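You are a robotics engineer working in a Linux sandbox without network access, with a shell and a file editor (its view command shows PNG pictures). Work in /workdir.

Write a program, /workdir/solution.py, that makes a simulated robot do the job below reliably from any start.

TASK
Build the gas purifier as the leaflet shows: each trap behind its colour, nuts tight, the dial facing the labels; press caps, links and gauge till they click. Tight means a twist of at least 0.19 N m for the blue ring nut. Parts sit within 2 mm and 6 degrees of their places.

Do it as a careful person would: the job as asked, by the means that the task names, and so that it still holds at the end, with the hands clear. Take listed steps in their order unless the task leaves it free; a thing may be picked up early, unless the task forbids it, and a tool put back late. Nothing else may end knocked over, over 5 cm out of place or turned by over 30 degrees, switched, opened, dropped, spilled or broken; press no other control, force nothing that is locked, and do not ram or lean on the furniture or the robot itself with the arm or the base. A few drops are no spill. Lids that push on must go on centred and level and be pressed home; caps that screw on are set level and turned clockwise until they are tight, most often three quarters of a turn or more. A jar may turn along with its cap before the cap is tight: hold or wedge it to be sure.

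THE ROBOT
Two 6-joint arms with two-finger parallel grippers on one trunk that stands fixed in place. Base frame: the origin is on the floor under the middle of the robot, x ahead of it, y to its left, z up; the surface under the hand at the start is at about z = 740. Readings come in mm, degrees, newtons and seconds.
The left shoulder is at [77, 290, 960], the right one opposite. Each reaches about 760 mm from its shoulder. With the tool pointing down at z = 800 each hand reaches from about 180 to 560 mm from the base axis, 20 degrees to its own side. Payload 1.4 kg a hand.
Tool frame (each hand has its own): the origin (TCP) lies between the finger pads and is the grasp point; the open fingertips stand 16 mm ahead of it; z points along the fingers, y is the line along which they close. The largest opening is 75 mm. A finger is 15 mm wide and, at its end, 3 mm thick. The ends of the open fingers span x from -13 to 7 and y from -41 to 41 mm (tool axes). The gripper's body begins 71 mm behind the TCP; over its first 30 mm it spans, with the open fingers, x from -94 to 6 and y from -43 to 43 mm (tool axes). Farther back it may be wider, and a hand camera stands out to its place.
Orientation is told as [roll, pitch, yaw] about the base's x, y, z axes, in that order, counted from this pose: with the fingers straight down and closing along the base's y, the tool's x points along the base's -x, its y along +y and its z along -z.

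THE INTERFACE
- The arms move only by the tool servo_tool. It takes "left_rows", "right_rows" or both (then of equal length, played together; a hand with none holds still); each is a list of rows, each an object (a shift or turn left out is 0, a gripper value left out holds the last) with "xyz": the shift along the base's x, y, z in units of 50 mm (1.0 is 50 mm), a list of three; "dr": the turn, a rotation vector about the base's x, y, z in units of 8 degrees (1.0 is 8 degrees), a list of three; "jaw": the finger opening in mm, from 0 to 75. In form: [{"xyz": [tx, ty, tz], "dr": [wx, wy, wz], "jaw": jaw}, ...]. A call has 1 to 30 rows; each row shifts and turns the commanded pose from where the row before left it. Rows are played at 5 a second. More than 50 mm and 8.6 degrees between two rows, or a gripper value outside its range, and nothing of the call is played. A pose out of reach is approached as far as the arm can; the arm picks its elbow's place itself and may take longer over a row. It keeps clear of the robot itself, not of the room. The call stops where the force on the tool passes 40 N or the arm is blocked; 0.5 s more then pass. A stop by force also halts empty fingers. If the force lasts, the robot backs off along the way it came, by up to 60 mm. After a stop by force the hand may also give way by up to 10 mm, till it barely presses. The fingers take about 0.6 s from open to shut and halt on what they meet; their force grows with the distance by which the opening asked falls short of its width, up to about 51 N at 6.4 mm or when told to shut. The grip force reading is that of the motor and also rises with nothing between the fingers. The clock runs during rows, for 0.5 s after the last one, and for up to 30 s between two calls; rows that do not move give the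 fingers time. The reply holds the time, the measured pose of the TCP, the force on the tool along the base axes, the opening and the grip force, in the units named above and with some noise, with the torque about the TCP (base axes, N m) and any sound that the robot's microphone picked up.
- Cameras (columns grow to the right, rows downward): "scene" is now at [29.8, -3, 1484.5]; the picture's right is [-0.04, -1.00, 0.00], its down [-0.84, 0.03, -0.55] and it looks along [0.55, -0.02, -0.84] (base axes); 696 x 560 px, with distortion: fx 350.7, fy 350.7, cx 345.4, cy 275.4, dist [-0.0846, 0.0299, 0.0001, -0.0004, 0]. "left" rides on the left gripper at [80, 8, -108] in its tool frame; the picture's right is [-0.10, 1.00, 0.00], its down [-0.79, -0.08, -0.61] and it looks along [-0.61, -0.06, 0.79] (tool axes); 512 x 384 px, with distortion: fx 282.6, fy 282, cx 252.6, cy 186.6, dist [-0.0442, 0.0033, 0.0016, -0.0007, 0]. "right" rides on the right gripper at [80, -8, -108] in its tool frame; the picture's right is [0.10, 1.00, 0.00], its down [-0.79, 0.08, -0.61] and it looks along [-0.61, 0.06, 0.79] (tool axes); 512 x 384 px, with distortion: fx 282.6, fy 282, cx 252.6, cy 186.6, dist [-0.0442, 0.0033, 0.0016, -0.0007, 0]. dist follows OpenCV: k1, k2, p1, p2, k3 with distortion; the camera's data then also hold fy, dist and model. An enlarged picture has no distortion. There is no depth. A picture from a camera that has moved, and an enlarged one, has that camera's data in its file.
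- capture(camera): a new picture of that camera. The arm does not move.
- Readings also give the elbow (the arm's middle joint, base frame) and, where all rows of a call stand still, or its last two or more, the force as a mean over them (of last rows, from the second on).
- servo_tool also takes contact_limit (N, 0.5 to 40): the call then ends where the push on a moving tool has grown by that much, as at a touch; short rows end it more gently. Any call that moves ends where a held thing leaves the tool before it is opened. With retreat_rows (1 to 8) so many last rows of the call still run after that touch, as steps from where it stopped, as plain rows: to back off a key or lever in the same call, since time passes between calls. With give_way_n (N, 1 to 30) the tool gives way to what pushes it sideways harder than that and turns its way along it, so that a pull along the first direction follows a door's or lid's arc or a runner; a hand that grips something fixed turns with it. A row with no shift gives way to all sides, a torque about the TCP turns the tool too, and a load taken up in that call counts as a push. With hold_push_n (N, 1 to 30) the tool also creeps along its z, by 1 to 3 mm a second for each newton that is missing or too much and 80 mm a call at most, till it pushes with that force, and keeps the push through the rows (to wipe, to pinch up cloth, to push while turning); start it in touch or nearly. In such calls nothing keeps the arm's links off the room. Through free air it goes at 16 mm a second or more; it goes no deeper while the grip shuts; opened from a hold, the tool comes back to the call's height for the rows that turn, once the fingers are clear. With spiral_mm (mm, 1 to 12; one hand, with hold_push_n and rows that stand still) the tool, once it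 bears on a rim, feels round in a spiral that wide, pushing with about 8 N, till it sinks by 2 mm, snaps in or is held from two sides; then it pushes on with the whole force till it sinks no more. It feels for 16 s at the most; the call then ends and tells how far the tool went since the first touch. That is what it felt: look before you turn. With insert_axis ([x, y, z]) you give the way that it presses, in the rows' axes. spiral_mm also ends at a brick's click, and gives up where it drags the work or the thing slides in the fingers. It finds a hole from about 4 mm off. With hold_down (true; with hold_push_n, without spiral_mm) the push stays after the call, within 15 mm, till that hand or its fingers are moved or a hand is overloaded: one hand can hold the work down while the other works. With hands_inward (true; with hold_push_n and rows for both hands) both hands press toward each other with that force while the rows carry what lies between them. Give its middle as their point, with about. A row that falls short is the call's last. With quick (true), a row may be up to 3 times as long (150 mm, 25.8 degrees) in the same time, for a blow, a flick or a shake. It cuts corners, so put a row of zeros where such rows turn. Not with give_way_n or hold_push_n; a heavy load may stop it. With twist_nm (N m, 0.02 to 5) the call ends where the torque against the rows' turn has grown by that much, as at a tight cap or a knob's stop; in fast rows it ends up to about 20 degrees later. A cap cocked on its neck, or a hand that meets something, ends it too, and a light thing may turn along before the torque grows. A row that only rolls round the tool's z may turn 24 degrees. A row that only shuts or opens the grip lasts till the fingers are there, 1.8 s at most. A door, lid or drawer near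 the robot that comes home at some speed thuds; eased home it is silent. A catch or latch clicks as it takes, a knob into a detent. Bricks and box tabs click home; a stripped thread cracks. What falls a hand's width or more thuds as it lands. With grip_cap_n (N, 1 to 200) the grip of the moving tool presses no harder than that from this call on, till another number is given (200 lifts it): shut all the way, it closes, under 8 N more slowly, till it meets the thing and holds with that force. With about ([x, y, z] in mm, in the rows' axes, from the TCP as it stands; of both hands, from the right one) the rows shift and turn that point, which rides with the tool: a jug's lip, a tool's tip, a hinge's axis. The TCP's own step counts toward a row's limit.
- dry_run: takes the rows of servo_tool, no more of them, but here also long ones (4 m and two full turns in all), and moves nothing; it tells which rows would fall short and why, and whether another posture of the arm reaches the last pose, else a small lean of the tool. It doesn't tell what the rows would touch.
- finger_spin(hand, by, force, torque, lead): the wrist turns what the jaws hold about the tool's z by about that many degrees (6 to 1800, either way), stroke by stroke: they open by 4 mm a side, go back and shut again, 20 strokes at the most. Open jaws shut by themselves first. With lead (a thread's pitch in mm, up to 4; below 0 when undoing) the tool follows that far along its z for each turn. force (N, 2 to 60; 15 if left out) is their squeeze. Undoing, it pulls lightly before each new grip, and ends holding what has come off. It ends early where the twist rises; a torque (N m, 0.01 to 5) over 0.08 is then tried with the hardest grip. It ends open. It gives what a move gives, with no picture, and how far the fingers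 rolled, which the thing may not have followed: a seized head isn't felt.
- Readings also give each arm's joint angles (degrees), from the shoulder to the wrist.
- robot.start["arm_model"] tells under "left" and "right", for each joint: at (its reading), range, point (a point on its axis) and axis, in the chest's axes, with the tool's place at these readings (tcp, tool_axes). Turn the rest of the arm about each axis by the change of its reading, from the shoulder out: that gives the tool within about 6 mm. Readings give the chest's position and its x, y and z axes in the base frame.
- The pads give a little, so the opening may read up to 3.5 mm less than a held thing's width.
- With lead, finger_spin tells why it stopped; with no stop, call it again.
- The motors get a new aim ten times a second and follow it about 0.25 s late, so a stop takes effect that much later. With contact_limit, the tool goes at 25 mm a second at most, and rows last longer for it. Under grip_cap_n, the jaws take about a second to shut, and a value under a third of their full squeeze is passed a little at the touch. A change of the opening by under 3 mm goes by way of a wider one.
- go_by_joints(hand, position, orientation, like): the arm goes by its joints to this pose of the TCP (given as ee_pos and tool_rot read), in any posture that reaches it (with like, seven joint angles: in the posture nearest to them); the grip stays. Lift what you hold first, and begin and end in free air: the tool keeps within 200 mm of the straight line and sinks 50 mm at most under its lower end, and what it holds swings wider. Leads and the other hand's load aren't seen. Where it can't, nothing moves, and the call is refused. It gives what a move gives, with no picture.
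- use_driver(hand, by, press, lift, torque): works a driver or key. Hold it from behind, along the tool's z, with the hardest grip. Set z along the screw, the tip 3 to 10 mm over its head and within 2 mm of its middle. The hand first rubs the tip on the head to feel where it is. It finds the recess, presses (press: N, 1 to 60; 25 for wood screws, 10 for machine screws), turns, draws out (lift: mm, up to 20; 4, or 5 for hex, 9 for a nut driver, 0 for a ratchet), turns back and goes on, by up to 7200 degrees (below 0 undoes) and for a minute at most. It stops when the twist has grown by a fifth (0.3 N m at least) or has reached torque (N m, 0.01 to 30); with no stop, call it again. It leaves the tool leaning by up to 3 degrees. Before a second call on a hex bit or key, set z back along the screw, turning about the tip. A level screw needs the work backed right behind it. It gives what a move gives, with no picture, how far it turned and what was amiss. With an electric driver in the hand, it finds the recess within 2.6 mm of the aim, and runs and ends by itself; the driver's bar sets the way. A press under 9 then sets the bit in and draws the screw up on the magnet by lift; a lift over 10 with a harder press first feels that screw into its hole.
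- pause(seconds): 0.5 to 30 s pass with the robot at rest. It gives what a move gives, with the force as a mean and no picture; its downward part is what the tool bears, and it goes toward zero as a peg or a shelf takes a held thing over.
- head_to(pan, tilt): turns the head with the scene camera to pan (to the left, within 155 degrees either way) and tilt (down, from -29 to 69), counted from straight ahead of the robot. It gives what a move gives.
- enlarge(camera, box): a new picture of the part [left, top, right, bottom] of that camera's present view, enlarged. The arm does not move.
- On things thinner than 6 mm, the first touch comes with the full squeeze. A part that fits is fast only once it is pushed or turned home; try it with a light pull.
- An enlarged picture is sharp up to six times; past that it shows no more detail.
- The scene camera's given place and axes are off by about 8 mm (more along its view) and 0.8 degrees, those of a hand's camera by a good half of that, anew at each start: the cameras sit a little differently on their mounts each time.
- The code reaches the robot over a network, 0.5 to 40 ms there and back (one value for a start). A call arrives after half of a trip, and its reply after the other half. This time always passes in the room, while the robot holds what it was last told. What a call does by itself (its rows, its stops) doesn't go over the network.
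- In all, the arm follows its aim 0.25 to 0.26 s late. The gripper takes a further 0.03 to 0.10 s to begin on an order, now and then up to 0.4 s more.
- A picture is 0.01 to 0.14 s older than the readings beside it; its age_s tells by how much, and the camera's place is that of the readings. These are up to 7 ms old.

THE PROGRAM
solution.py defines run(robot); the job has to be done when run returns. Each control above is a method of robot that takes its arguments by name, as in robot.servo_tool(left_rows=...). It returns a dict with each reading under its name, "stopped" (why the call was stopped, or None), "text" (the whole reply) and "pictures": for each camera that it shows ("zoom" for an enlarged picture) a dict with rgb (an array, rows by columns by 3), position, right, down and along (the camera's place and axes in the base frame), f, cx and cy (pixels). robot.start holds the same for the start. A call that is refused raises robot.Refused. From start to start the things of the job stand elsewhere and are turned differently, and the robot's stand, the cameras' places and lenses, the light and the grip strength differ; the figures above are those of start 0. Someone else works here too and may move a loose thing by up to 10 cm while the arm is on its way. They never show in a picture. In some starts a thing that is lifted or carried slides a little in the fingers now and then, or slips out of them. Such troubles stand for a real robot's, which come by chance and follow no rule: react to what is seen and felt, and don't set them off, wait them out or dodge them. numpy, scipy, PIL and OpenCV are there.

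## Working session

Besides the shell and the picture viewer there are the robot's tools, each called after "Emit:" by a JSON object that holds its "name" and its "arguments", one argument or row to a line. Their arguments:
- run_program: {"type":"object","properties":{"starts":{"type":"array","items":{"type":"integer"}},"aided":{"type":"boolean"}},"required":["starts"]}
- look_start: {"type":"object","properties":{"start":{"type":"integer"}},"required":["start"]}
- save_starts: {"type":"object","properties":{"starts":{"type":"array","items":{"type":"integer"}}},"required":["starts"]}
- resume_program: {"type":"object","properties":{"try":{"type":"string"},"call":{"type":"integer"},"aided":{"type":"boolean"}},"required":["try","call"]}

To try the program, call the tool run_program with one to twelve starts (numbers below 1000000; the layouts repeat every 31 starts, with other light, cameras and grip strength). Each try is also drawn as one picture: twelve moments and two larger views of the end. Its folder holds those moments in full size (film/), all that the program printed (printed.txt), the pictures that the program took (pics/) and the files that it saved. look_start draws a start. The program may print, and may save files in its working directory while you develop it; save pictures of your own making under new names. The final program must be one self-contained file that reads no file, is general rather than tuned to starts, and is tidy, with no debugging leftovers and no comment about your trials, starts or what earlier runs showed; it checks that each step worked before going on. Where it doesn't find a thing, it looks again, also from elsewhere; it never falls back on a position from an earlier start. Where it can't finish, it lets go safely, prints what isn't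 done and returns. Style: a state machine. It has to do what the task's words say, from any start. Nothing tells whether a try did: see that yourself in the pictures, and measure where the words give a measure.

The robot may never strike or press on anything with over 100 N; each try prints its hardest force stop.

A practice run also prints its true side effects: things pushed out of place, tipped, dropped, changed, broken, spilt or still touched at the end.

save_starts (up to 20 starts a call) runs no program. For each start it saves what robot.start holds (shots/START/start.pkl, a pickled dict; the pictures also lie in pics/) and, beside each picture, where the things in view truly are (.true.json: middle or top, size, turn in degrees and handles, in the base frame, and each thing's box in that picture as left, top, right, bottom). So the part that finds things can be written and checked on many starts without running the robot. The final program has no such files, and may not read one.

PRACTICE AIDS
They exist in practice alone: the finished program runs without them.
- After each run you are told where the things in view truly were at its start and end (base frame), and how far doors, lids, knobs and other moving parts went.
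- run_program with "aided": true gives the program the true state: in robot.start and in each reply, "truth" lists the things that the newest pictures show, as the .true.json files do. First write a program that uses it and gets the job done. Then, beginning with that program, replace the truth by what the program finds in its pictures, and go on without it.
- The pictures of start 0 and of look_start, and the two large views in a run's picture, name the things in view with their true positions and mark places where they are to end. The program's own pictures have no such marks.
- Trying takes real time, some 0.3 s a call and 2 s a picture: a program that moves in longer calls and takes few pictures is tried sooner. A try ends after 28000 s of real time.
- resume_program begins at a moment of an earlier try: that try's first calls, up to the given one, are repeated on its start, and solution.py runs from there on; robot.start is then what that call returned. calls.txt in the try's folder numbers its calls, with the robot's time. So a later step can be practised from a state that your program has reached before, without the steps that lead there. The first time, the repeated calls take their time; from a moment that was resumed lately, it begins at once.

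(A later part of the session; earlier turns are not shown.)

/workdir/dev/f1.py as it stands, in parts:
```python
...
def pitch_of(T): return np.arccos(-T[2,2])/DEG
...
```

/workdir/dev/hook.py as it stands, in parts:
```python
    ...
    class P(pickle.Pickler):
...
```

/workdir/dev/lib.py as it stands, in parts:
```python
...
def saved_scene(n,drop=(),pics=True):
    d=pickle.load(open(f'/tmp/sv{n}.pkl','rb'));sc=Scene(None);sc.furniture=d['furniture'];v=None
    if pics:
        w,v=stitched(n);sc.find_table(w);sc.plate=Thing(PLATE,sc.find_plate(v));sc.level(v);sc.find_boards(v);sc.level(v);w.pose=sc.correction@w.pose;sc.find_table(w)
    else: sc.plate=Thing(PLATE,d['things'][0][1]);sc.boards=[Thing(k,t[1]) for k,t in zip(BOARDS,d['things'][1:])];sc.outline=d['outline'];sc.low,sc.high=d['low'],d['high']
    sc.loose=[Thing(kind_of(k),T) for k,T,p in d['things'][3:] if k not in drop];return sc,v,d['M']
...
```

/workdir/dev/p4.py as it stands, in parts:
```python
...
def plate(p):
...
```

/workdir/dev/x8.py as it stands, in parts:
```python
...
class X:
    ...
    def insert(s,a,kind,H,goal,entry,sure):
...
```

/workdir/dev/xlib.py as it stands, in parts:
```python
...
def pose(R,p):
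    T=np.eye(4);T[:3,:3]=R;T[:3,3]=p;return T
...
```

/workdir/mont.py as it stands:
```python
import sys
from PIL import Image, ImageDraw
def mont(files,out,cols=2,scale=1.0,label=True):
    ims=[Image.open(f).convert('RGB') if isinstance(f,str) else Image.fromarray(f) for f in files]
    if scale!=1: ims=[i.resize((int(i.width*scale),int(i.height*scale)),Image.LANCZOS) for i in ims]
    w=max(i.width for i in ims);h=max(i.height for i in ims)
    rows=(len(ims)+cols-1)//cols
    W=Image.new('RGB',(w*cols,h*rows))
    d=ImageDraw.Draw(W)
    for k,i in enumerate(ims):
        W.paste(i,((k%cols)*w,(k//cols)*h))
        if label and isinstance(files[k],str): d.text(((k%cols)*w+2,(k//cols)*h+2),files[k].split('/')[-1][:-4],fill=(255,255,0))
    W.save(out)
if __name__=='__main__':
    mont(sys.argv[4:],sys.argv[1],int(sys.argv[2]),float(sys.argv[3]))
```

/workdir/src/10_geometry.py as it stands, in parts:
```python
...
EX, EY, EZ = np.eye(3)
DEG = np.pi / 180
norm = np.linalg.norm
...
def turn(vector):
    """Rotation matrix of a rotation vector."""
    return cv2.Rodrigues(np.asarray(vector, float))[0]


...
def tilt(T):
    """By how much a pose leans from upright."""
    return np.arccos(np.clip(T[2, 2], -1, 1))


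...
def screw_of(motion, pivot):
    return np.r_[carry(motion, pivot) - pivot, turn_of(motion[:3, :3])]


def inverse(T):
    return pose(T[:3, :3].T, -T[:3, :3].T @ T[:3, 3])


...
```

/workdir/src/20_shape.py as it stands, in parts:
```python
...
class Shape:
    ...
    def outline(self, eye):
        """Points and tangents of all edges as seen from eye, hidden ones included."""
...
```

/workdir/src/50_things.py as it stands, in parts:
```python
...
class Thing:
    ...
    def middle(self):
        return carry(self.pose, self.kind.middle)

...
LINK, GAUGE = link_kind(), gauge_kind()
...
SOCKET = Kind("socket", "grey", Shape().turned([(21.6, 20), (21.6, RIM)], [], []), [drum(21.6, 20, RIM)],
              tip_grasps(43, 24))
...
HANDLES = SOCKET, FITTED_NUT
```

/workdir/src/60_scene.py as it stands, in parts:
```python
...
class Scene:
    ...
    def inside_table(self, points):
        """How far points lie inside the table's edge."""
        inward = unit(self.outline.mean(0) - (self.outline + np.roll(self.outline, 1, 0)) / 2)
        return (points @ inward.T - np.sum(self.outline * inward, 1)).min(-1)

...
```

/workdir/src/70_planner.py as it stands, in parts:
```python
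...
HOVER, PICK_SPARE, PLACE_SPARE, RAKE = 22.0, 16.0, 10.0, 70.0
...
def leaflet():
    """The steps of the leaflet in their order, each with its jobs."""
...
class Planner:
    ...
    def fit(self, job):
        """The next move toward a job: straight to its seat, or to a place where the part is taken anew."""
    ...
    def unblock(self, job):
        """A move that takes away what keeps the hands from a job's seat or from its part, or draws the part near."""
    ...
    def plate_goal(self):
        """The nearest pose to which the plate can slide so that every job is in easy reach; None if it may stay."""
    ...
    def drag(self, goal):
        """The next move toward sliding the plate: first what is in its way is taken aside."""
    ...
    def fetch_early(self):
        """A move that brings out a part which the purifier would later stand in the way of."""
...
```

```bash
cd /workdir
cp -r src /tmp/src_bak_0805; find runs -type f | wc -l; find runs -type f | head -5; ls shots/21 shots/21/pics; ls sv | wc -l; ls /tmp | tr '\n' ' '; echo; cat dev/x_fit.py; cat dev/f2.py; cat /tmp/f7.py; cat dev/f6.py
```

```text
11554
runs/040_start117/log.txt
runs/040_start117/calls.txt
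runs/040_start117/solution.py
runs/040_start117/v/079_look_head.jpg
runs/040_start117/v/106_check_check.jpg
shots/21:
pics
start.pkl

shots/21/pics:
000_left.json
000_left.png
000_left.true.json
000_right.json
000_right.png
000_right.true.json
000_scene.json
000_scene.png
000_scene.true.json
62
a.jpg a.png a.py b.jpg bash_jobs.1000 bash_tool_dadd272b-c4aa-4cab-b7f0-a320b3712b5b e1.py e2.py e3.py e4.py f7.py m7.png m9.png p.pkl q.py s4.txt src_bak_0030 src_bak_0100 src_bak_0245 src_bak_0510 src_bak_0805 src_bak_2120 src_bak_2240 sv0.jpg sv0.pkl sv1.jpg sv1.pkl sv10.jpg sv10.pkl sv11.jpg sv11.pkl sv12.jpg sv12.pkl sv13.jpg sv13.pkl sv14.jpg sv14.pkl sv15.jpg sv15.pkl sv16.jpg sv16.pkl sv17.jpg sv17.pkl sv18.jpg sv18.pkl sv19.jpg sv19.pkl sv2.jpg sv2.pkl sv20.jpg sv20.pkl sv21.jpg sv21.pkl sv22.jpg sv22.pkl sv23.jpg sv23.pkl sv24.jpg sv24.pkl sv25.jpg sv25.pkl sv26.jpg sv26.pkl sv27.jpg sv27.pkl sv28.jpg sv28.pkl sv29.jpg sv29.pkl sv3.jpg sv3.pkl sv30.jpg sv30.pkl sv4.jpg sv4.pkl sv5.jpg sv5.pkl sv6.jpg sv6.pkl sv7.jpg sv7.pkl sv8.jpg sv8.pkl sv9.jpg sv9.pkl t.py t1.py t2.py x.py 
STOP=lambda b:b.setbacks>4 or b.link.readings['time']>900
_N['again']=0;_N['towers']=0;_choose=Builder.choose
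@patch(Scene)
def room(old,s,*w):
    r=old(s,*w)
    if _N['towers']: r.solids=r.solids+[x for st in leaflet()[2:5] for j in st for x in Thing(j.kind,s.plate.pose@j.seat).solids]
    return r
@patch(Builder)
def preparation(old,b):
    m=old(b);_N['towers']=b.prepared;return m
def choose(b):
    for job in sum(b.steps[:5],[]): job.done=True
    job=b.steps[6][0]
    if job.done and _N['again']<5:
        _N['again']+=1;t=job.thing;b.scene.fitted.remove(t);b.scene.loose.append(t);t.examined=True;job.thing,job.done=None,False
        GAUGE.costs[b.move.grasp]+=3
        if _N['again']==1: GAUGE.costs[GAUGE.widths<30]+=1.5
    return _choose(b)
Builder.choose=choose
@patch(Arm)
def play(old,a,*x,**k):
    old(a,*x,**k);b=_N.get('b')
    if _N['state'] in('release','press'): log('    r',_N['state'],sd(screw_of(a.tool@b.grip@inverse(b.move.goal),a.tool[:3,3])),a.gap,a.reading('ft_force'),a.reading('moment')*10)
from lib import *
from f1 import arms,pitch_of
import time
def one(n):
    sc,_,_=saved_scene(n,pics=False);pl=Planner(sc,arms);t0=time.process_time();out=f'{n} h{pl.hardship(sc.plate.pose,99):.1f}:'
    goal=pl.plate_goal()
    while goal is not None:
        m=pl.drag(goal)
        if not m: out+=' NODRAG';break
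        if m.thing.kind is SOCKET: out+=f' DRAG{m.arm.side[0]} {screw_of(goal@inverse(sc.plate.pose),sc.plate.middle)[[0,1,5]]} h{pl.hardship(goal,99):.1f}';sc.plate.pose=goal;break
        out+=' A'+m.thing.kind.name;m.thing.pose=m.goal
    while m:=pl.fetch_early(): out+=' E'+m.thing.kind.name;m.thing.pose=m.goal
    for step in leaflet():
        for job in sorted(step,key=lambda j:-(sc.plate.pose@j.seat)[0,3]):
            for k in range(5):
                m=pl.fit(job);u=''
                if not m: m=pl.unblock(job);u='U'
                if not m: out+=f' FAIL {job.kind.name}'+str([(t.middle.round().tolist(),float(pl.picks(t)[0].min().round(1))) for t in sc.loose if t.kind is job.kind]);break
                G=m.thing.kind.grasps[m.grasp];u+="RAKE"*m.rakes
                if u or k>1 or m.goal[2,2]<.9 or m.cost>11: out+=f' {u}{m.thing.kind.name[:3]}{m.arm.side[0].upper()}{pitch_of(m.tool):.0f}>{pitch_of(m.goal@G):.0f}'+(f'({m.cost:.0f})' if m.job else '~' if m.goal[2,2]>.99 else '_')
                m.thing.pose=m.goal
                if m.job: sc.loose.remove(m.thing);sc.fitted.append(m.thing);break
    return out+f' {time.process_time()-t0:.0f}s'
if __name__=='__main__':
    import multiprocessing as mp
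    with mp.Pool(2) as p:
        for o in p.imap(one,[int(a) for a in sys.argv[1:]] or range(31)): print(o,flush=True)
from lib import *
from f1 import arms,pitch_of
import time
def one(n):
    rng=np.random.default_rng(n);sc,_,_=saved_scene(n%31,pics=False);pl=Planner(sc,arms);out=f'{n}:'
    goal=pl.plate_goal()
    if goal is not None: sc.plate.pose=goal
    spots=[t.middle for t in sc.loose];steps=leaflet();sc.fitted=[Thing(j.kind,sc.plate.pose@j.seat) for s in steps[:5] for j in s];t0=time.process_time()
    for job in steps[5]+steps[6]:
        kind=job.kind;sc.loose=[]
        while 1:
            R=spin(EZ,rng.uniform(0,7))@kind.rests[rng.integers(1,len(kind.rests))];p=spots[rng.integers(len(spots))]+rng.normal(0,10,3)
            T=shift(p[0],p[1],0)@R;f=sc.floor(carry(T,kind.corners));t=Thing(kind,shift(0,0,f.max()-carry(T,kind.corners)[:,2].min())@T)
            if not np.ptp(f) and clearance(np.insert(t.corners,3,0,1),sc.room().solids)>3 and sc.inside_table(t.middle)>10: break
        sc.loose=[t];out+=f' |{kind.name[0]}{t.middle[:2].round().astype(int)}';pl.grudges={};pl.shunned=[]
        for k in range(7):
            m=pl.fit(job) or pl.unblock(job)
            if not m: print(t.pose[2].round(2),pl.seatings(sc.room(t),job,sc.plate.pose)[0].min(),pl.seatings(sc.room(t,*sc.fitted),job,sc.plate.pose)[0].min(),sc.plate.pose.round(1),[np.isfinite(pl.stopovers(t,[r])[0]+pl.picks(t)[0]).sum() for r in kind.rests]);out+=f' FAIL{pl.picks(t)[0].min():.0f}';break
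            G=kind.grasps[m.grasp];out+=' RAKE' if m.rakes else f' {m.arm.side[0].upper()}{pitch_of(m.tool):.0f}>{pitch_of(m.goal@G):.0f}'+(f'({m.cost:.0f})' if m.job else '~' if m.goal[2,2]>.99 else '/' if abs(m.goal[2,2]-.2)<.02 else '_')
            t.pose=m.goal
            if m.job: break
            pl.resent(m,'put');pl.shunned.append(drum(10,-50,50,shift(m.goal[:3,3])))
        else: out+=' FAILLOOP'
        sc.fitted.append(Thing(kind,sc.plate.pose@job.seat))
    return out+f' {time.process_time()-t0:.0f}s'
if __name__=='__main__':
    import multiprocessing as mp
    with mp.Pool(2) as p:
        for o in p.imap(one,[int(a) for a in sys.argv[1:]] or range(31)): print(o,flush=True)
from lib import *
from f1 import arms,pitch_of
import time
def one(n):
    rng=np.random.default_rng(n);sc,_,_=saved_scene(n%31,pics=False);pl=Planner(sc,arms);out=f'{n}:'
    goal=pl.plate_goal()
    if goal is not None: sc.plate.pose=goal
    spots=[t.middle for t in sc.loose];steps=leaflet();sc.fitted=[Thing(j.kind,sc.plate.pose@j.seat) for s in steps[:5] for j in s];t0=time.process_time()
    for job in steps[5]+steps[6]:
        kind=job.kind;sc.loose=[]
        while 1:
            R=spin(EZ,rng.uniform(0,7))@kind.rests[rng.integers(1,len(kind.rests))];p=spots[rng.integers(len(spots))]+rng.normal(0,10,3)
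            T=shift(p[0],p[1],0)@R;f=sc.floor(carry(T,kind.corners));t=Thing(kind,shift(0,0,f.max()-carry(T,kind.corners)[:,2].min())@T)
            if not np.ptp(f) and clearance(np.insert(t.corners,3,0,1),sc.room().solids)>3 and sc.inside_table(t.middle)>10: break
        sc.loose=[t];out+=f' |{kind.name[0]}{t.middle[:2].round().astype(int)}';pl.grudges={};pl.shunned=[]
        for k in range(7):
            m=pl.fit(job) or pl.unblock(job)
            if not m: out+=f' FAIL{pl.picks(t)[0].min():.0f}';break
            G=kind.grasps[m.grasp];out+=' RAKE' if m.rakes else f' {m.arm.side[0].upper()}{pitch_of(m.tool):.0f}>{pitch_of(m.goal@G):.0f}'+(f'({m.cost:.0f})' if m.job else '~' if m.goal[2,2]>.99 else '/' if abs(m.goal[2,2]-.2)<.02 else '_')
            t.pose=m.goal
            if m.job: break
            pl.resent(m,'put');pl.shunned.append(drum(10,-50,50,shift(m.goal[:3,3])))
        else: out+=' FAILLOOP'
        sc.fitted.append(Thing(kind,sc.plate.pose@job.seat))
    return out+f' {time.process_time()-t0:.0f}s'
if __name__=='__main__':
    import multiprocessing as mp
    with mp.Pool(2) as p:
        for o in p.imap(one,[int(a) for a in sys.argv[1:]] or range(31)): print(o,flush=True)
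```

```bash
cd /workdir && cat src/45_arm.py
```

```text
# ---------------------------------------------------------------- moving an arm

class Setback(Exception):
    """A step did not work; the state machine looks again and goes on from what it finds."""


class Link:
    """The line to the robot: keeps the newest readings and the sounds heard."""

    def __init__(self, robot):
        self.robot, self.readings, self.sounds = robot, dict(robot.start), []

    def call(self, name, **arguments):
        try:
            reply = getattr(self.robot, name)(**arguments)
        except self.robot.Refused as refusal:
            raise Setback(f"{name} was refused: {refusal}") from None
        self.readings.update(reply)
        self.sounds += [line for line in reply["text"].splitlines() if line.startswith("heard")]
        return reply

    def zoom(self, camera, wide, points, most):
        """An enlarged picture that shows the points; wide tells where they lie in the camera's full view."""
        lens = self.robot.start["pictures"][camera]
        size = np.array(lens["rgb"].shape[1::-1])
        local = carry(inverse(wide), points)
        flat = np.clip(local[:, :2] / np.maximum(local[:, 2:], 1), -1.3, 1.3)
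        r2 = np.sum(flat ** 2, 1, keepdims=True)
        pixels = (lens["cx"], lens["cy"]) + lens["f"] * flat * (1 + lens["dist"][0] * r2 + lens["dist"][1] * r2 ** 2)
        half = size / 2 * np.clip((np.ptp(pixels, axis=0) / size).max(), 1 / most, 1)
        middle = np.clip((pixels.min(0) + pixels.max(0)) / 2, half, size - half)
        box = np.round(np.r_[middle - half, middle + half]).astype(int).tolist()
        return View(self.call("enlarge", camera=camera, box=box)["pictures"]["zoom"])


class Arm:
    """An arm with a running estimate of where its hand and camera truly are, and of its joints' friction."""

    def __init__(self, link, side):
        self.link, self.side, self.sign = link, side, 1 if side == "left" else -1
        self.given_mount = inverse(self.read_pose) @ View(link.robot.start["pictures"][side]).given
        self.aim, self.jaw = None, WIDEST
        self.home = np.radians([62 * self.sign, -12, 0, 80, 0, 0])
        self.forget()

    def forget(self):
        """Goes back to the readings as they are, with their full doubt."""
        self.base, self.offsets, self.mount, self.fixed_at = np.eye(4), np.zeros(6), self.given_mount, self.q
        self.doubt = np.diag(np.r_[12, 12, 4, np.radians([0.2, 0.2, 1, 1.2, 1.2, 1.2, 3, 3, 3]),
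                                   6, 6, 6, np.radians([0.5, 0.5, 0.5])] ** 2)

    def reading(self, name):
        return np.array(self.link.readings[f"{self.side}_{name}"], float)

    @property
    def read_pose(self):
        R = Rotation.from_euler("xyz", self.reading("tool_rot"), degrees=True).as_matrix()
        return pose(R @ FINGERS_DOWN, self.reading("ee_pos"))

    @property
    def q(self):
        return solve(self.sign, self.read_pose)

    @property
    def gap(self):
        return float(self.reading("finger_gap"))

    @property
    def tool(self):
        return self.tool_at(self.q)

    @property
    def root(self):
        return carry(self.base, (60, 300 * self.sign, 960))

    def tool_at(self, q):
        return self.base @ chain(self.sign, q + self.offsets)[2]

    def joints_for(self, T):
        return solve(self.sign, inverse(self.base) @ T) - self.offsets

    def jacobian(self, q, point):
        axes, points, _ = chain(self.sign, q + self.offsets)
        axes, points = axes @ self.base[:3, :3].T, carry(self.base, points)
        return np.c_[np.cross(axes, point - points), axes].T

    def balls(self, q, gap, held=np.zeros((0, 3))):
        """Balls (x, y, z, radius) round the hand, what it holds, the wrist and the forearm, for many postures."""
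        axes, points, T = chain(self.sign, q + self.offsets)
        hand = np.vstack([HAND_BALLS, np.c_[held, np.zeros((len(held), 2))]])
        opened = hand[:, 4:] * (np.asarray(gap)[..., None] / 2 * T[..., :3, 1])[..., None, :]
        side, up = axes[..., 3, :], axes[..., 4, :]
        motor = points[..., 4:5, :] + MOTOR_BALLS[:, :3] @ np.stack([np.cross(side, up), side, up], -2)
        shares = np.array([[0, 0.5, 0.5], [0, 1, 0], [0.2, 0.8, 0], [0.4, 0.6, 0], [0.7, 0.3, 0]])
        centres = np.concatenate([carry_all(T, hand[:, :3]) + opened, motor, shares @ points[..., 2:5, :]], -2)
        return np.insert(carry(self.base, centres), 3, np.r_[hand[:, 3], MOTOR_BALLS[:, 3], 42, 42, 45, 50, 50], -1)

    def screens(self, whole=True):
        """The solids of the hand, and of the whole arm, as they may hide things from a camera."""
        T = self.tool
        bodies = [(FINGERS[side], T @ shift(0, side * self.gap / 2, 0)) for side in FINGERS]
        limbs = Shape()
        if not whole:
            limbs.hulls = BODY.hulls[:1]
            return bodies + [(limbs, T)]
        axes, points, _ = chain(self.sign, self.q + self.offsets)
        limbs.tube(points[4], points[4] + 95 * axes[4], 38)
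        for a, b in zip(points[1:4], points[2:5]):
            limbs.tube(a - 30 * unit(b - a), b + 30 * unit(b - a), 45)
        return bodies + [(BODY, T), (limbs, self.base)]

    # ---- seeing

    def look(self, points=None, most=3.0):
        """A picture of the hand's camera: its full view, or enlarged round the given points."""
        camera = self.tool @ self.mount
        if points is None:
            points, most = carry(camera, [EZ]), 1
        view = self.link.zoom(self.side, camera, points, most)
        view.pose, view.screens = camera, self.screens(whole=False)
        return view

    def sees(self, tools, points):
        """The share of the points that lie in the camera's view at each tool pose."""
        local = carry_all(np.linalg.inv(tools @ self.mount), points)
        return (np.abs(local[..., :2]) < (0.88, 0.65) * local[..., 2:]).all(-1).mean(-1)

    def absorb(self, rates, view, points, tangents, least):
        """Fits edges of known place and corrects the estimate; rates tells how it moves the camera."""
        expected = rates @ self.doubt @ rates.T + np.linalg.inv(belief(0.1, 0.03))
        prior = np.linalg.inv(expected)
        fit = seek([(view, points, tangents)], view.eye, prior)
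        if fit.score < least or fit.count < 60:
            return False
        gain = self.doubt @ rates.T @ prior
        self.doubt = self.doubt - gain @ (expected - np.linalg.inv(fit.information)) @ gain.T
        return gain, inverse(fit.motion) @ view.pose

    def correct(self, step):
        self.base = screw(step[:6], self.root) @ self.base
        self.offsets = self.offsets + step[6:12]
        self.mount = screw(step[12:], self.mount[:3, 3]) @ self.mount

    def find_fingers(self):
        """Learns how the camera sits on the hand from where it sees the fingers."""
        view = self.look()
        view.pose = self.mount
        points = np.vstack([FINGERS[side].points + side * self.gap / 2 * EY for side in FINGERS])
        tangents = np.vstack([finger.tangents for finger in FINGERS.values()])
        seen = view.shows(points)
        found = self.absorb(np.eye(18)[12:], view, points[seen], tangents[seen], 0.4)
        if found:
            self.correct(found[0] @ screw_of(found[1] @ inverse(self.mount), view.eye))
        return bool(found)

    def fix(self, landmarks, others=(), least=0.33):
        """Learns where the hand truly is from a picture of landmarks; returns that picture or None."""
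        q, view = self.q, self.look()
        drift = np.r_[0.7, 0.7, 0.7, np.radians([0, 0, 0, 0.2, 0.08, 0.08, 0.2, 0.2, 0.2]), np.zeros(6)]
        self.doubt = self.doubt + np.diag(drift ** 2) * np.clip(norm(q - self.fixed_at) / (40 * DEG), 0.15, 1)
        self.fixed_at = q
        rates = np.c_[np.eye(6), self.jacobian(q, view.eye), np.kron(np.eye(2), self.tool[:3, :3])]
        rates[:3, 3:6] = np.cross(np.eye(3), view.eye - self.root).T
        found = self.absorb(rates, view, *visible_edges(view, landmarks, others), least)
        if not found:
            return None
        for _ in range(3):
            self.correct(found[0] @ screw_of(found[1] @ inverse(view.pose), view.eye))
            view.pose = self.tool @ self.mount
        view.screens = self.screens(whole=False)
        return view

    # ---- moving

    def take_aim(self):
        """Sets the commanded pose to where the hand is, so that it is known again."""
        self.aim = self.read_pose
        with suppress(Setback):
            self.link.call("go_by_joints", hand=self.side, position=self.reading("ee_pos").tolist(),
                           orientation=self.reading("tool_rot").tolist())

    def play(self, commands, jaw=None, rest=0, **options):
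        """Sends joint commands as rows, then sets the opening and waits so many rows."""
        rows = []
        for T in chain(self.sign, np.clip(commands, LOWEST - DEG, HIGHEST))[2] if len(commands) else ():
            step = screw_of(T @ inverse(self.aim), self.aim[:3, 3]) / np.repeat([50, 8 * DEG], 3)
            count = int(max(norm(step[:3]), norm(step[3:])) / 0.98) + 1
            rows += [{"xyz": (step[:3] / count).tolist(), "dr": (step[3:] / count).tolist()}] * count
            self.aim = T
        if jaw is not None:
            self.jaw = float(np.clip(jaw, 0, WIDEST))
            rows.append({"jaw": self.jaw})
        rows += [{}] * rest
        for first in range(0, len(rows), 30):
            reply = self.link.call("servo_tool", **{f"{self.side}_rows": rows[first:first + 30]}, **options)
            if reply["stopped"] or len(commands) and "out of reach" in reply["text"]:
                self.aim = None
                raise Setback(reply["stopped"] or "a pose is out of reach")

    def expect(self, q):
        """Makes sure that the wrist has got to its place: what holds the arm back shows in no force."""
        for rest in (0, 1):
            self.play((), rest=rest)
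            if norm(np.subtract(*chain(self.sign, [self.q, q])[1][:, 3])) < 18:
                return
        raise Setback(f"the {self.side} arm is held back")

    def follow(self, path, loads=None, jaw=None, rest=0):
        """Moves through joint angles, one set a row, leading each joint by its friction and its load."""
        if self.aim is None:
            self.take_aim()
        previous = self.q
        lag = solve(self.sign, self.aim) - previous
        lead = np.clip(lag, -FRICTION, FRICTION)
        strain, commands = lag - lead, []
        for i, q in enumerate(path):
            lead = np.clip(lead + 3 * (q - previous), -FRICTION, FRICTION)
            share = min((i + 1) / min(len(path), 4), 1)
            commands.append(q + lead + (1 - share) * strain + share * (0 if loads is None else loads[i]))
            previous = q
        self.play(np.array(commands), jaw, rest)

    def line(self, T, speed, begin=None):
        """Joint angles along the straight way to a tool pose, at about so many mm a row."""
        begin = self.tool if begin is None else begin
        step = screw_of(T @ inverse(begin), begin[:3, 3])
        count = int(max(norm(step[:3]), 250 * norm(step[3:])) / speed) + 1
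        shares = np.arange(1, count + 1) / count
        if speed > 8:
            shares = np.r_[shares[:-1], 1 - 0.3 / count, 1]
        return self.joints_for(np.array([screw(share * step, begin[:3, 3]) @ begin for share in shares]))

    def glide(self, T, speed=15.0, **how):
        """Moves the tool straight to a pose."""
        path = self.line(T, speed)
        if leeway(path).min() < min(leeway(self.q), 0) - 1.5 * DEG:
            raise Setback("the straight way is out of reach")
        self.follow(path, **how)
        self.expect(path[-1])

    def sweep(self, corners, pace=1.0):
        """Moves through joint angles at travelling speed, easing in and out."""
        corners = np.vstack([self.q, corners])
        fine = np.vstack([np.linspace(a, b, 12, endpoint=False) for a, b in zip(corners, corners[1:])] + [corners[-1]])
        T = self.tool_at(fine)
        rows = np.maximum(norm(np.diff(T[:, :3, 3], axis=0), axis=1) / 46,
                          norm(np.diff(T[:, :3, :3], axis=0), axis=(1, 2)) / np.sqrt(2) / (7.2 * DEG)) / pace
        along = np.r_[0, np.cumsum(rows + 1e-9)]
        count = int(along[-1] + 3)
        speed = np.minimum(np.minimum(np.arange(count) + 0.7, np.arange(count)[::-1] + 0.5) / 2, 1)
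        stations = np.cumsum(speed) / speed.sum() * along[-1]
        self.follow(np.array([np.interp(stations, along, joint) for joint in fine.T]).T)
        self.expect(corners[-1])

    def travel(self, room, goal, held=np.zeros((0, 3))):
        """Goes to joint angles over the lowest way that keeps clear of the room."""
        begin = self.q
        ends = self.tool_at(np.array([begin, goal]))[:, :3, 3]
        ways = []
        for level, inward in product(TABLE + np.array([0, 80, 120, 160, 200, 250, 300]), (0, 70)):
            corners = [raised(q, level - p[2], inward) if level > p[2] else q for q, p in zip((begin, goal), ends)]
            way = np.vstack([np.linspace(a, b, n) for a, b, n in zip([begin] + corners, corners + [goal], (8, 30, 8))])
            free = clearance(self.balls(way, self.gap, held), room.floors + room.solids)
            free -= 10 * np.maximum(min(*leeway(way[[0, -1]]), DEG) - leeway(way), 0) / DEG
            away = norm(self.tool_at(way)[:, None, :2, 3] - ends[:, :2], axis=2)
            lack = np.max(np.minimum((free[[0, -1]] - 3 + 0.2 * away).min(1), 22) - free)
            ways.append((max(lack, 0) + 0.002 * level, free.min() - min(free[0], free[-1], 0), corners))
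            if lack <= 0:
                break
        _, spare, corners = min(ways, key=lambda way: way[0])
        if spare < -4:
            raise Setback("no free way for the arm")
        self.sweep(corners + [goal])

    def above(self, T, height):
        """Joint angles for a tool pose that is raised by a height, or for the nearest that the arm can take."""
        q = self.joints_for(shift(0, 0, height) @ T)
        return q if leeway(q) > DEG else np.clip(raised(self.joints_for(T), height), LOWEST + DEG, HIGHEST - DEG)

    def rise(self, height, ahead=0.0):
        """Goes straight up, or up and away from the trunk."""
        T, shares = self.tool, np.linspace(0, 1, int(max(height, ahead) / 10) + 2)[1:]
        self.follow([self.above(shift(share * ahead, 0, 0) @ T, share * height) for share in shares])

    def park(self, room):
        if norm(self.q - self.home) > 8 * DEG:
            self.travel(room, self.home)

    def run_up(self, T, deeper=0.0, force=0.0, point=(0, 0, 0)):
        """Backs off upward and comes down to a pose, always alike, so that what it misses by repeats."""
        q = self.joints_for(T)
        up = self.joints_for(shift(0, 0, 10) @ T) - q
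        sense = np.r_[1, np.sign(up[1:4]), -1, 1]
        back = sense * np.maximum(1.7 * np.abs(up), RUN_UP)
        depths = np.linspace(-10, deeper, int(3.5 + deeper / 3.3) + 1)
        down = self.joints_for(np.array([shift(0, 0, -depth) @ T for depth in depths]))
        way = np.vstack([q + [up + 2 * sense * FRICTION, back + sense * FRICTION, back + sense * FRICTION,
                              (back + up) / 2], down])
        if force:
            way = np.vstack([way, down[-1] + np.outer((0.5, 1), self.loads(down[-1:], -force * EZ, point))])
        self.play(way - sense * FRICTION, rest=1)

    def loads(self, path, force, point):
        """Joint leads that make a point in the tool's frame push with a force."""
        return [self.jacobian(q, carry(self.tool_at(q), point))[:3].T @ force / STIFFNESS for q in path]

    def open(self, gap):
        self.play((), gap, rest=1)

    def shut(self):
        """Shuts the fingers softly, then hard; the joints' lead is taken off first, lest the hand creep on."""
        self.play([self.q], 0, rest=2, grip_cap_n=10)
        self.play((), 0, rest=1, grip_cap_n=200)

    def lower(self):
        """Goes down till the hand or its load touches something."""
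        self.aim = None
        self.link.call("servo_tool", **{f"{self.side}_rows": [{"xyz": [0, 0, -0.2]}] * 30}, contact_limit=6)

    def relax(self):
        """Takes all push off the hand, the joints' lead too, so that it stays where it is when it lets go."""
        if self.aim is None:
            self.take_aim()
        self.play(np.linspace(solve(self.sign, self.aim), self.q, 4)[1:], rest=1)

    def widest(self, room, least):
        """The widest opening, of a few from the least on, with which the hand can rise and keep well clear."""
        gaps, q = np.minimum(least + np.arange(0, 20, 3), WIDEST), [self.above(self.tool, z) for z in (0, 20, 40)]
        free = clearance(self.balls(np.repeat(np.array(q)[:, None], len(gaps), 1), gaps), room.solids).min(0)
        return gaps[free > min(free[0], 7) - 0.5].max()
```

```bash
cd /workdir && for n in 039 040 041 042 043 044; do echo "$n: $(ls runs/${n}_*/log.txt 2>/dev/null | wc -l)"; done; grep -h "^END" runs/041_*/log.txt | tr '\n' ' '; echo; for d in runs/04[01]_* runs/039_*; do [ -f $d/log.txt ] && awk -v s=${d##*/} 'BEGIN{printf "\n%s:",s} /^MOVE/{m=($2=="gauge");if(m){printf " [%s %s %s",substr($3,1,1),$5,(/seat/?"seat":"table");for(i=6;i<=NF;i++)if($i~/^p[0-9]/)printf " %s",$i;printf "]"}} m&&/SETBACK/{printf " !%s",substr($0,9,34)} m&&/\+gauge/{printf " (fell)"}' $d/log.txt; done | cut -c1-330; sed -n 218,240p src/50_things.py; cat dev/f1.py | head -20
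```

```text
039: 12
040: 10
041: 0
042: 0
043: 0
044: 0


040_start108: [r g151 seat p38>31] [r g151 seat p31>31] [l g150 seat p24>24] [l g152 seat p38>38] [l g153 seat p44>44] [l g104 seat p28>28] [l g196 seat p28>28]
040_start109: [r g15 table p44>44] [l g150 seat p24>24] [l g196 seat p28>28] [r g197 seat p34>34] [l g151 seat p31>31] [l g31 seat p15>15] [l g195 seat p22>22]
040_start111: [r g9 table p0>0] [r g10 table p8>8] [r g152 seat p38>38] [l g151 seat p31>31] [l g150 seat p24>24] [l g153 seat p44>44] [l g104 seat p28>28] [r g196 seat p28>28]
040_start117: [r g222 table p46>46] [l g197 seat p34>34] [l g198 seat p40>40] [l g154 seat p48>48] [l g153 seat p44>44] !CHECK the gauge has popped out gap [l g153 seat p44>44] [l g153 seat p45>44] !CHECK the gauge has popped out gap [l g199 seat p46>46] [l g199 seat p44>46] !CARRY the left arm is held back ga [l g199 table p45>
040_start84: [l g10 table p16>8] [l g151 seat p31>31] [l g152 seat p38>38] [l g153 seat p44>44] !CHECK the gauge has popped out gap [l g196 seat p28>28] [l g150 seat p24>24] [l g153 seat p44>44] [l g197 seat p34>34]
040_start89: [r g17 table p54>54] (fell) [l g164 table p20>20] [l g154 seat p41>48] [l g151 seat p31>31] [l g150 seat p24>24] [l g152 seat p38>38] !GRASP stopped in row 4 (left hand) (fell) !CHOOSE no hand can get at the gaug !CHOOSE no hand can get at the gaug !CHOOSE no hand can get at the gaug !CHOOSE no hand can get at the g
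040_start91: [r g176 table p44>44] [r g31 seat p15>15] [r g151 seat p31>31] [r g150 seat p24>24] [r g152 seat p38>38] [l g216 seat p15>15] [l g217 seat p17>17]
040_start93: [r g32 table p9>0] [r g32 table p0>0] [l g150 seat p24>24] [l g104 seat p28>28] [r g196 seat p28>28] !CHECK the gauge has popped out gap [l g196 seat p28>28] [l g105 seat p34>34] [l g151 seat p31>31] [l g103 seat p22>22]
040_start95: [r g153 table p44>44] (fell) [r g158 table p0>0] [r g154 table p42>48] (fell) [r g164 table p15>20] [r g155 table p36>54] (fell) [l g18 table p3>62] [l g151 seat p31>31] !GRASP the fingers missed the gauge (fell) [r g179 table p27>62] [r g35 table p24>24] [l g151 seat p31>31] [l g152 seat p38>38] [l g153 seat p44>44
040_start99: [l g31 seat p15>15] [l g150 seat p24>24] [l g104 seat p28>28] [l g151 seat p31>31] [l g196 seat p28>28] [l g197 seat p34>34]
039_start103: [r g9 table p1>0] (fell) [r g154 table p41>48] (fell) [r g155 table p36>54] (fell) [r g201 table p37>55] [r g170 seat p0>0]
039_start108: [r g151 seat p37>31] [r g151 seat p31>31]
039_start109: [r g8 table p41>15] (fell) [r g97 table p42>50] [r g143 table p42>48] (fell) [l g154 seat p41>49] !RELEASE a pose is out of reach gap
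039_start111: [r g9 table p23>0] [r g9 table p0>0]
039_start113: [r g9 table p0>0] !CARRY stopped in row 4 (right hand (fell) [r g35 table p41>24] [l g150 seat p24>24]
039_start116: [r g10 table p8>8] [l g31 seat p15>15]
039_start117: [r g221 table p41>40] (fell) [r g155 table p36>54] [l g197 seat p34>34] !CHECK the gauge has popped out gap [l g154 seat p48>48] [l g199 seat p44>46]
039_start119: [l g61 table p51>51] [r g32 table p0>0] [l g150 seat p24>24]
039_start93:
039_start95: [r g153 table p44>44] [l g151 seat p31>31] !CHECK the gauge has popped out gap [l g152 seat p38>38]
039_start96: [r g10 table p8>8] [l g170 seat p0>0]
039_start99:

def gauge_kind():
    shape = Shape()
    add_fitting(shape, np.eye(4), 7.45, 23)
    case, needle = shift(DIAL) @ spin(EX, np.pi / 2), shift(DIAL - 12.2 * EY) @ spin(EY, 46 * DEG)
    shape.turned([(18.4, -10.9), (19.8, -9.4), (20.05, 8.1), (20, 11.9), (17.65, 12)], [(19.8, -9.4, 8)],
                 [(18.4, 0, -10.9, 8), (19.75, 0, -9.3, 11.9)], case)
    for side in (-0.4, 0.4):
        shape.line(*carry(needle, [(side, 0, 1), (side, 0, -14)]), 1.2)
    shape.paint("black", [(12, -10.9), (19.8, -4)], case).paint("pale", [(9, 12), (13, 12)], case)
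    shape.paint("copper", [(7, 14)])
    ways = [(np.eye(4), 23, 6, 0)]
    ways += [(spin(EY, lean * DEG) @ spin(EZ, np.pi / 2), 40, 0, 0.2 + abs(lean) / 25) for lean in range(-30, 31, 15)]
    grasps = []
    for (closing, width, rise, cost), half, pitch in product(ways, (0, np.pi), PITCHES):
        T = pinch(DIAL + rise * np.cos(pitch) * EZ, (0, 0, 9), pitch, spin(EZ, half) @ closing)
        blind = shape.hides(shape.points[shape.points[:, 2] < 1], carry(T, HAND_EYE)).all()
        grasps.append((T, width, cost + blind * (0.4 if rise else 1.2)))
    return Kind("gauge", "black", shape, [drum(7.4, 0, 24), drum(20, -11, 12, case)], grasps, 1,
                [(EX, -90), (EY, 65), (EY, -65), (EX, 90)])


def trap_kind(colour):
from lib import *
import time
class FakeArm(Arm):
    mount=pose(Rotation.from_matrix(np.c_[(0,1,0),(-.79,0,-.61),(-.61,0,.79)]).as_matrix(),HAND_EYE)
    def __init__(s,side): s.side=side;s.sign=1 if side=='left' else -1;s.base=np.eye(4);s.offsets=np.zeros(6)
arms=[FakeArm('left'),FakeArm('right')]
def pitch_of(T): return np.arccos(-T[2,2])/DEG
def report(P):
    plate=Thing(PLATE,P);done=[];out=[]
    def room(extra=()): return Room([slab(2000,2000,0,TABLE)],plate.solids+[s for t in done for s in t.solids]+list(extra))
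    def job(kind,at,up,rise):
        s=''
        for a in arms:
            c,T=room().holds(a,kind,P@shift(0,0,up)@at,rise,9);i=c.argmin();s+='--' if not np.isfinite(c[i]) else '%02d'%pitch_of(T[i]);s+='/'
        out.append(s[:-1]);done.append(Thing(kind,P@at))
    for kind,z,up,rise in((SEAL,28,8,30),(TRAPS[1],33,0,35),(SLEEVE,38,0,100),(NUT,28,22,80),(CAP,119,0,30)):
        for xy in SOCKETS:
            n=len(done);own=[t for t in done if norm(t.pose[:2,3]-carry(P,(*xy,0))[:2])<1]
            if kind is not NUT: done[:]=[t for t in done if t not in own]
            job(kind,shift(*xy,z),up,rise)grep: runs/041_*/log.txt: No such file or directory
```

```bash
cd /workdir && cp /tmp/f7.py dev/f7.py; cat > /tmp/t.py <<'E'
import sys;sys.path.insert(0,'/workdir/dev')
from lib import *
from f1 import arms,pitch_of
def show(pl,sc,steps):
    out=''
    for job in steps[5]+steps[6]:
        pl.grudges={};pl.shunned=[];kind=job.kind
        for k in range(6):
            m=pl.fit(job) or pl.unblock(job)
            if not m: out+=' FAIL';break
            G=m.thing.kind.grasps[m.grasp];out+=f' {m.thing.kind.name[0]}{m.thing.middle[:2].round()}'+(' RAKE' if m.rakes else f'{m.arm.side[0].upper()}g{m.grasp} {pitch_of(m.tool):.0f}>{pitch_of(m.goal@G):.0f}'+(f'({m.cost:.1f})' if m.job else '~' if m.goal[2,2]>.99 else '_'))
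            m.thing.pose=m.goal
            if m.job: sc.loose.remove(m.thing);sc.fitted.append(m.thing);break
    return out
def one(n):
    sc,_,_=saved_scene(n,pics=False);pl=Planner(sc,arms);out=f'{n}: '
    if n==21:
        goal=pl.plate_goal()
        while (m:=pl.drag(goal)).thing.kind is not SOCKET: m.thing.pose=m.goal
        sc.plate.pose=pose(turn(EZ*97*DEG),(439,33,740))
    while m:=pl.fetch_early(): m.thing.pose=m.goal;out+=f' E{m.thing.kind.name}{m.thing.middle.round()}'
    steps=leaflet();sc.fitted=[Thing(j.kind,sc.plate.pose@j.seat) for s in steps[:5] for j in s];sc.loose=[t for t in sc.loose if t.kind in(LINK,GAUGE)]
    if n!=21:
        at=sc.plate.pose[:3,3].copy();old=pl.hardship;pl.hardship=lambda P,l:np.inf if norm(P[:3,3]-at)<45 else old(P,l)
        goal=pl.plate_goal();out+=f' goal {screw_of(goal@inverse(sc.plate.pose),sc.plate.middle)[[0,1,5]]} h{old(goal,99):.1f}'
        while (m:=pl.drag(goal)).thing.kind not in HANDLES: out+=f' A{m.thing.kind.name}{m.thing.middle.round()}';m.thing.pose=m.goal
        M=goal@inverse(sc.plate.pose)
        for t in [sc.plate,*sc.fitted]: t.pose=M@t.pose
    return out+show(pl,sc,steps)
import multiprocessing as mp
with mp.Pool(2) as p:
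    for o in p.imap(one,(21,26,2)): print(o)
E
time python3 /tmp/t.py
```

```text
21:  l[ 558. -405.]Rg10 8>8(7.7) l[ 480. -320.]Rg92 0>0~ l[320. -40.]Lg98 18>18(5.1) g[ 431. -420.]Rg31 15>15(3.5)
26:  Egauge[ 360. -260.  771.] goal [-60.     0.     0.26] h3.4 Alink[421. -10. 761.] l[360.   0.]Rg90 20>20(2.8) l[ 536. -237.]Rg94 21>20(3.6) g[ 360. -260.]Rg152 38>38(4.8)
2:  goal [ 0. 60.  0.] h3.4 l[ 343. -382.]Rg92 2>0~ l[440. -60.]Lg90 20>20(2.6) l[611. -69.]Rg106 32>30~ l[440. -60.]Lg90 20>20(2.6) g[ 668. -192.]Rg16 49>48~ g[360. -60.]Lg151 31>31(4.4)
real	0m25.206s
user	0m38.339s
sys	0m1.340s
```

```bash
cd /workdir && grep -h "^END" runs/039_*/log.txt runs/040_*/log.txt | tr '\n' ' '; echo; for d in runs/040_*; do tail -1 $d/calls.txt; echo; done | tr '\n' ' '; cat src/60_scene.py | sed -n 1,135p
```

```text
END cpu 100.91 MB 226 END cpu 93.30 MB 236 END cpu 110.63 MB 217 END cpu 101.77 MB 205 END cpu 75.66 MB 230 END cpu 83.00 MB 205 END cpu 105.76 MB 192 END cpu 95.04 MB 208 END cpu 116.49 MB 206 END cpu 83.64 MB 213 END cpu 81.07 MB 202 END cpu 66.51 MB 213 END cpu 47.00 MB 225 END cpu 41.78 MB 208 END cpu 65.76 MB 192 END cpu 83.13 MB 194 END cpu 63.72 MB 231 END cpu 69.51 MB 211 END cpu 60.62 MB 198 END cpu 54.47 MB 206 END cpu 121.17 MB 232 END cpu 42.50 MB 214 
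380 371.7 s enlarge  388 391.2 s enlarge  573 590.6 s enlarge  787 821.3 s enlarge  527 563.3 s enlarge  398 422.6 s enlarge  442 478.6 s enlarge  519 510.1 s enlarge  836 930.7 s enlarge  467 467.1 s enlarge  

# ---------------------------------------------------------------- finding the things

STOCK = {SEAL: 3, **{trap: 1 for trap in TRAPS}, SLEEVE: 3, NUT: 3, CAP: 3, LINK: 2, GAUGE: 1}
CELL, REACH, SHARP_FOCUS = 3.0, 880.0, 1300.0


def best_of(things, count=1):
    return sorted(things, key=lambda thing: -thing.merit)[:count]


def grid(reach, step, rise=0.0):
    ticks = [step * np.arange(-(size // step), size // step + 1) for size in (reach, reach, rise)]
    return np.stack(np.meshgrid(*ticks), -1).reshape(-1, 3)


def top_down(view, mask, low, high, z, cell):
    """A mask of the view as seen from straight above a level: rows along x, columns along y."""
    xs, ys = (np.arange(low[i], high[i], cell) for i in range(2))
    points = np.stack(np.meshgrid(xs, ys, [z], indexing="ij"), -1)[:, :, 0]
    return cv2.remap(np.uint8(255) * (mask > 0), view.project(points).astype(np.float32), None, cv2.INTER_NEAREST)


def cover(mask, view, points, value, width=0):
    """Fills the outline of the points in a mask of the view."""
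    if (carry(inverse(view.pose), points)[:, 2] > 20).all():
        hull = cv2.convexHull(view.project(points).astype(np.int32))
        cv2.fillConvexPoly(mask, hull, value)
        cv2.polylines(mask, [hull], True, value, max(width, 1))


class Scene:
    """Where the table, the plate, the boards and the parts are, as far as the cameras have shown it."""

    def __init__(self, link):
        self.link = link
        self.head, self.view, self.earlier, self.correction = None, None, None, np.eye(4)
        self.outline, self.low, self.high = np.zeros((4, 3)), np.zeros(2), np.zeros(2)
        self.plate, self.boards, self.furniture = None, [], []
        self.loose, self.held, self.fitted, self.suspects, self.phantoms = [], [], [], [], []

    def things(self, *without):
        things = [self.plate, *self.boards, *self.loose, *self.fitted]
        return [thing for thing in things if thing and thing not in without]

    def landmarks(self, *without):
        return [thing.body for thing in self.things(*without)]

    def screens(self, view, thing):
        """The bodies that may hide a thing."""
        ray = unit(thing.middle - view.eye)
        return [other.body for other in self.things(thing)
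                if norm(np.cross(other.middle - view.eye, ray)) < other.kind.radius + thing.kind.radius]

    def room(self, *without):
        floors = [slab(2000, 2000, 0, TABLE)] + [board.solids[0] for board in self.boards]
        return Room(floors, self.furniture + [solid for thing in self.things(*without)
                                              for solid in thing.solids[thing in self.boards:]])

    def missing(self):
        return [kind for kind, count in STOCK.items()
                if sum(thing.kind is kind for thing in self.things() + self.held) < count]

    def inside_table(self, points):
        """How far points lie inside the table's edge."""
        inward = unit(self.outline.mean(0) - (self.outline + np.roll(self.outline, 1, 0)) / 2)
        return (points @ inward.T - np.sum(self.outline * inward, 1)).min(-1)

    def floor(self, points):
        """The height of the table, board or plate below each point."""
        height = np.full(len(points), TABLE)
        for thing in self.things(*self.loose, *self.fitted):
            T, half_x, half_y, _, half_z = thing.solids[0]
            height[(np.abs(carry(inverse(T), points)[:, :2]) < (half_x - 2, half_y - 2)).all(1)] = T[2, 3] + half_z
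        return height

    def settled(self, view, thing):
        """The thing's pose, moved along the line of sight till it rests on what is below it."""
        ray = thing.middle - view.eye
        steps = np.outer(np.arange(-30, 30.1, 0.5), ray / ray[2])
        ends = thing.corners[np.argsort(thing.corners[:, 2])[:40]]
        points = np.vstack([ends, (ends + ends[::-1]) / 2]) + steps[:, None]
        floor = self.floor(points.reshape(-1, 3)).reshape(len(steps), -1)
        for board in self.boards[:thing.kind is SEAL]:
            for post, *_ in board.solids[1:]:
                floor[norm((thing.middle + steps - post[:3, 3])[:, :2], axis=1) < 12] = TABLE + SEAL_POST
        return shift(steps[np.argmax((points[..., 2] - floor).min(1) > -0.1)]) @ thing.pose

    # ---- recognising one thing

    def paint_share(self, view, thing, screens):
        """The share of a thing's visible surface that has its colour, less that of the colour all round it."""
        shares = []
        for colour, points in thing.kind.shape.paints.items():
            points = carry(thing.pose, points)
            points = points[view.shows(points)]
            for shape, T in [thing.body, *screens, *view.screens]:
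                points = points[~shape.hides(carry(inverse(T), points), carry(inverse(T), view.eye))]
            cols, rows = view.project(points).round().astype(int).T
            shares += [view.colours[colour][rows, cols]] * bool(len(points))
        if not shares:
            return 0.5
        share = np.average([np.mean(seen) for seen in shares], weights=[min(len(seen), 8) for seen in shares])
        grown = view.project(thing.corners + 4 * unit(thing.corners - thing.middle))
        hull = cv2.convexHull(grown.astype(np.float32))[:, 0]
        halo = view.on_level(np.vstack([np.linspace(a, b, int(norm(b - a) / 2) + 1, endpoint=False)
                                        for a, b in zip(hull, np.roll(hull, 1, 0))]), TABLE)
        cols, rows = view.project(halo[view.shows(halo) & (self.inside_table(halo) > 6)]).round().astype(int).T
        spill = 1.5 * view.colours[thing.kind.colour][rows, cols].sum()
        spill += 4 * (thing.kind is GAUGE) * view.colours["copper"][rows, cols].sum()
        return share * (1 - (not thing.kind.shape.clear) * spill / len(halo))

    def match(self, views, thing, lean=0.03):
        """Fits a thing's pose to the views, letting it lean by so many degrees, and notes its merit from 0 to 1."""
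        screens = [self.screens(view, thing) for view in views]
        prior = belief((5, 5, 0.1 + 0.3 * lean * (len(views) > 1)), (lean, lean, 12))
        if thing.kind.round:
            prior = prior + belief(1e3, (1e3, 1e3, 0.5), thing.pose[:3, :3])
        for widths in ((4, 2), (1.5, 0.9)):
            sightings = [(view, *visible_edges(view, [thing.body], near)) for view, near in zip(views, screens)]
            fit = align(sightings, thing.middle, prior, widths=widths)
            thing.pose = fit.motion @ thing.pose
            if thing.kind in STOCK and len(views) == 1:
                thing.pose = self.settled(views[0], thing)
        if len(views) > 1:
            fit.score = np.mean([align([sighting], thing.middle, belief(1, 0.3), fit.motion, (2, 0.9)).score
                                 for sighting in sightings])
        painted = np.mean([self.paint_share(view, thing, near) for view, near in zip(views, screens)])
        seen = np.sqrt(fit.count / (sum(len(visible_edges(view.whole, [thing.body])[0]) for view in views) + 10))
        thing.merit = fit.score * seen * (0.2 + 0.8 * painted) * thing.likelihood
        return thing

    def guesses(self, views, kind, poses, shifts):
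        """A thing for each pose, with the shift that suits it best; the likeliest first."""
```

```bash
cd /workdir && python3 - <<'E'
import sys;sys.path.insert(0,'dev')
from lib import *
for n in range(31):
    sc,_,_=saved_scene(n,pics=False);g=[t for t in sc.loose if t.kind is GAUGE]
    print(n,sc.outline[:,0].min().round(),sc.outline[:,1].min().round(),sc.outline[:,1].max().round(),[(t.middle.round().tolist(),int(tilt(t.pose)/DEG),int(sc.inside_table(t.middle))) for t in g])
E
```

```text
0 292.0 -502.0 507.0 [([381.0, -248.0, 771.0], 0, 85)]
1 303.0 -398.0 611.0 [([668.0, -194.0, 771.0], 0, 201)]
2 255.0 -452.0 562.0 [([668.0, -192.0, 771.0], 0, 254)]
3 303.0 -406.0 603.0 [([523.0, -209.0, 779.0], 0, 192)]
4 256.0 -494.0 508.0 [([566.0, -436.0, 771.0], 0, 58)]
5 312.0 -444.0 558.0 [([718.0, -262.0, 771.0], 0, 182)]
6 252.0 -405.0 606.0 [([331.0, -51.0, 771.0], 0, 75)]
7 197.0 -468.0 552.0 [([545.0, -335.0, 779.0], 0, 125)]
8 295.0 -444.0 567.0 [([379.0, -103.0, 771.0], 0, 78)]
9 255.0 -460.0 555.0 [([343.0, -295.0, 771.0], 0, 85)]
10 244.0 -553.0 454.0 [([458.0, -418.0, 779.0], 0, 132)]
11 252.0 -548.0 454.0 [([547.0, -320.0, 778.0], 16, 227)]
12 238.0 -448.0 570.0 [([649.0, -280.0, 771.0], 0, 162)]
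13 294.0 -598.0 406.0 [([545.0, -560.0, 771.0], 0, 38)]
14 237.0 -447.0 570.0 [([635.0, -334.0, 771.0], 0, 107)]
15 189.0 -504.0 506.0 [([390.0, -482.0, 771.0], 0, 20)]
16 301.0 -449.0 560.0 [([665.0, -71.0, 771.0], 0, 361)]
17 290.0 -540.0 466.0 [([665.0, -183.0, 771.0], 0, 356)]
18 352.0 -501.0 512.0 [([462.0, -158.0, 771.0], 0, 107)]
19 246.0 -558.0 454.0 [([650.0, -405.0, 771.0], 0, 148)]
20 232.0 -546.0 464.0 [([325.0, -441.0, 771.0], 0, 85)]
21 247.0 -448.0 560.0 [([431.0, -420.0, 771.0], 0, 25)]
22 198.0 -500.0 502.0 [([324.0, -147.0, 771.0], 0, 126)]
23 301.0 -552.0 460.0 [([374.0, -431.0, 771.0], 0, 72)]
24 354.0 -444.0 560.0 [([696.0, -307.0, 779.0], 0, 137)]
25 291.0 -551.0 457.0 [([421.0, -523.0, 771.0], 0, 24)]
26 302.0 -444.0 558.0 [([679.0, -27.0, 771.0], 0, 376)]
27 340.0 -505.0 508.0 [([710.0, -174.0, 771.0], 0, 327)]
28 242.0 -540.0 466.0 [([545.0, -312.0, 779.0], 0, 228)]
29 304.0 -394.0 608.0 [([664.0, -92.0, 771.0], 0, 301)]
30 203.0 -505.0 507.0 [([538.0, -318.0, 779.0], 0, 183)]
```

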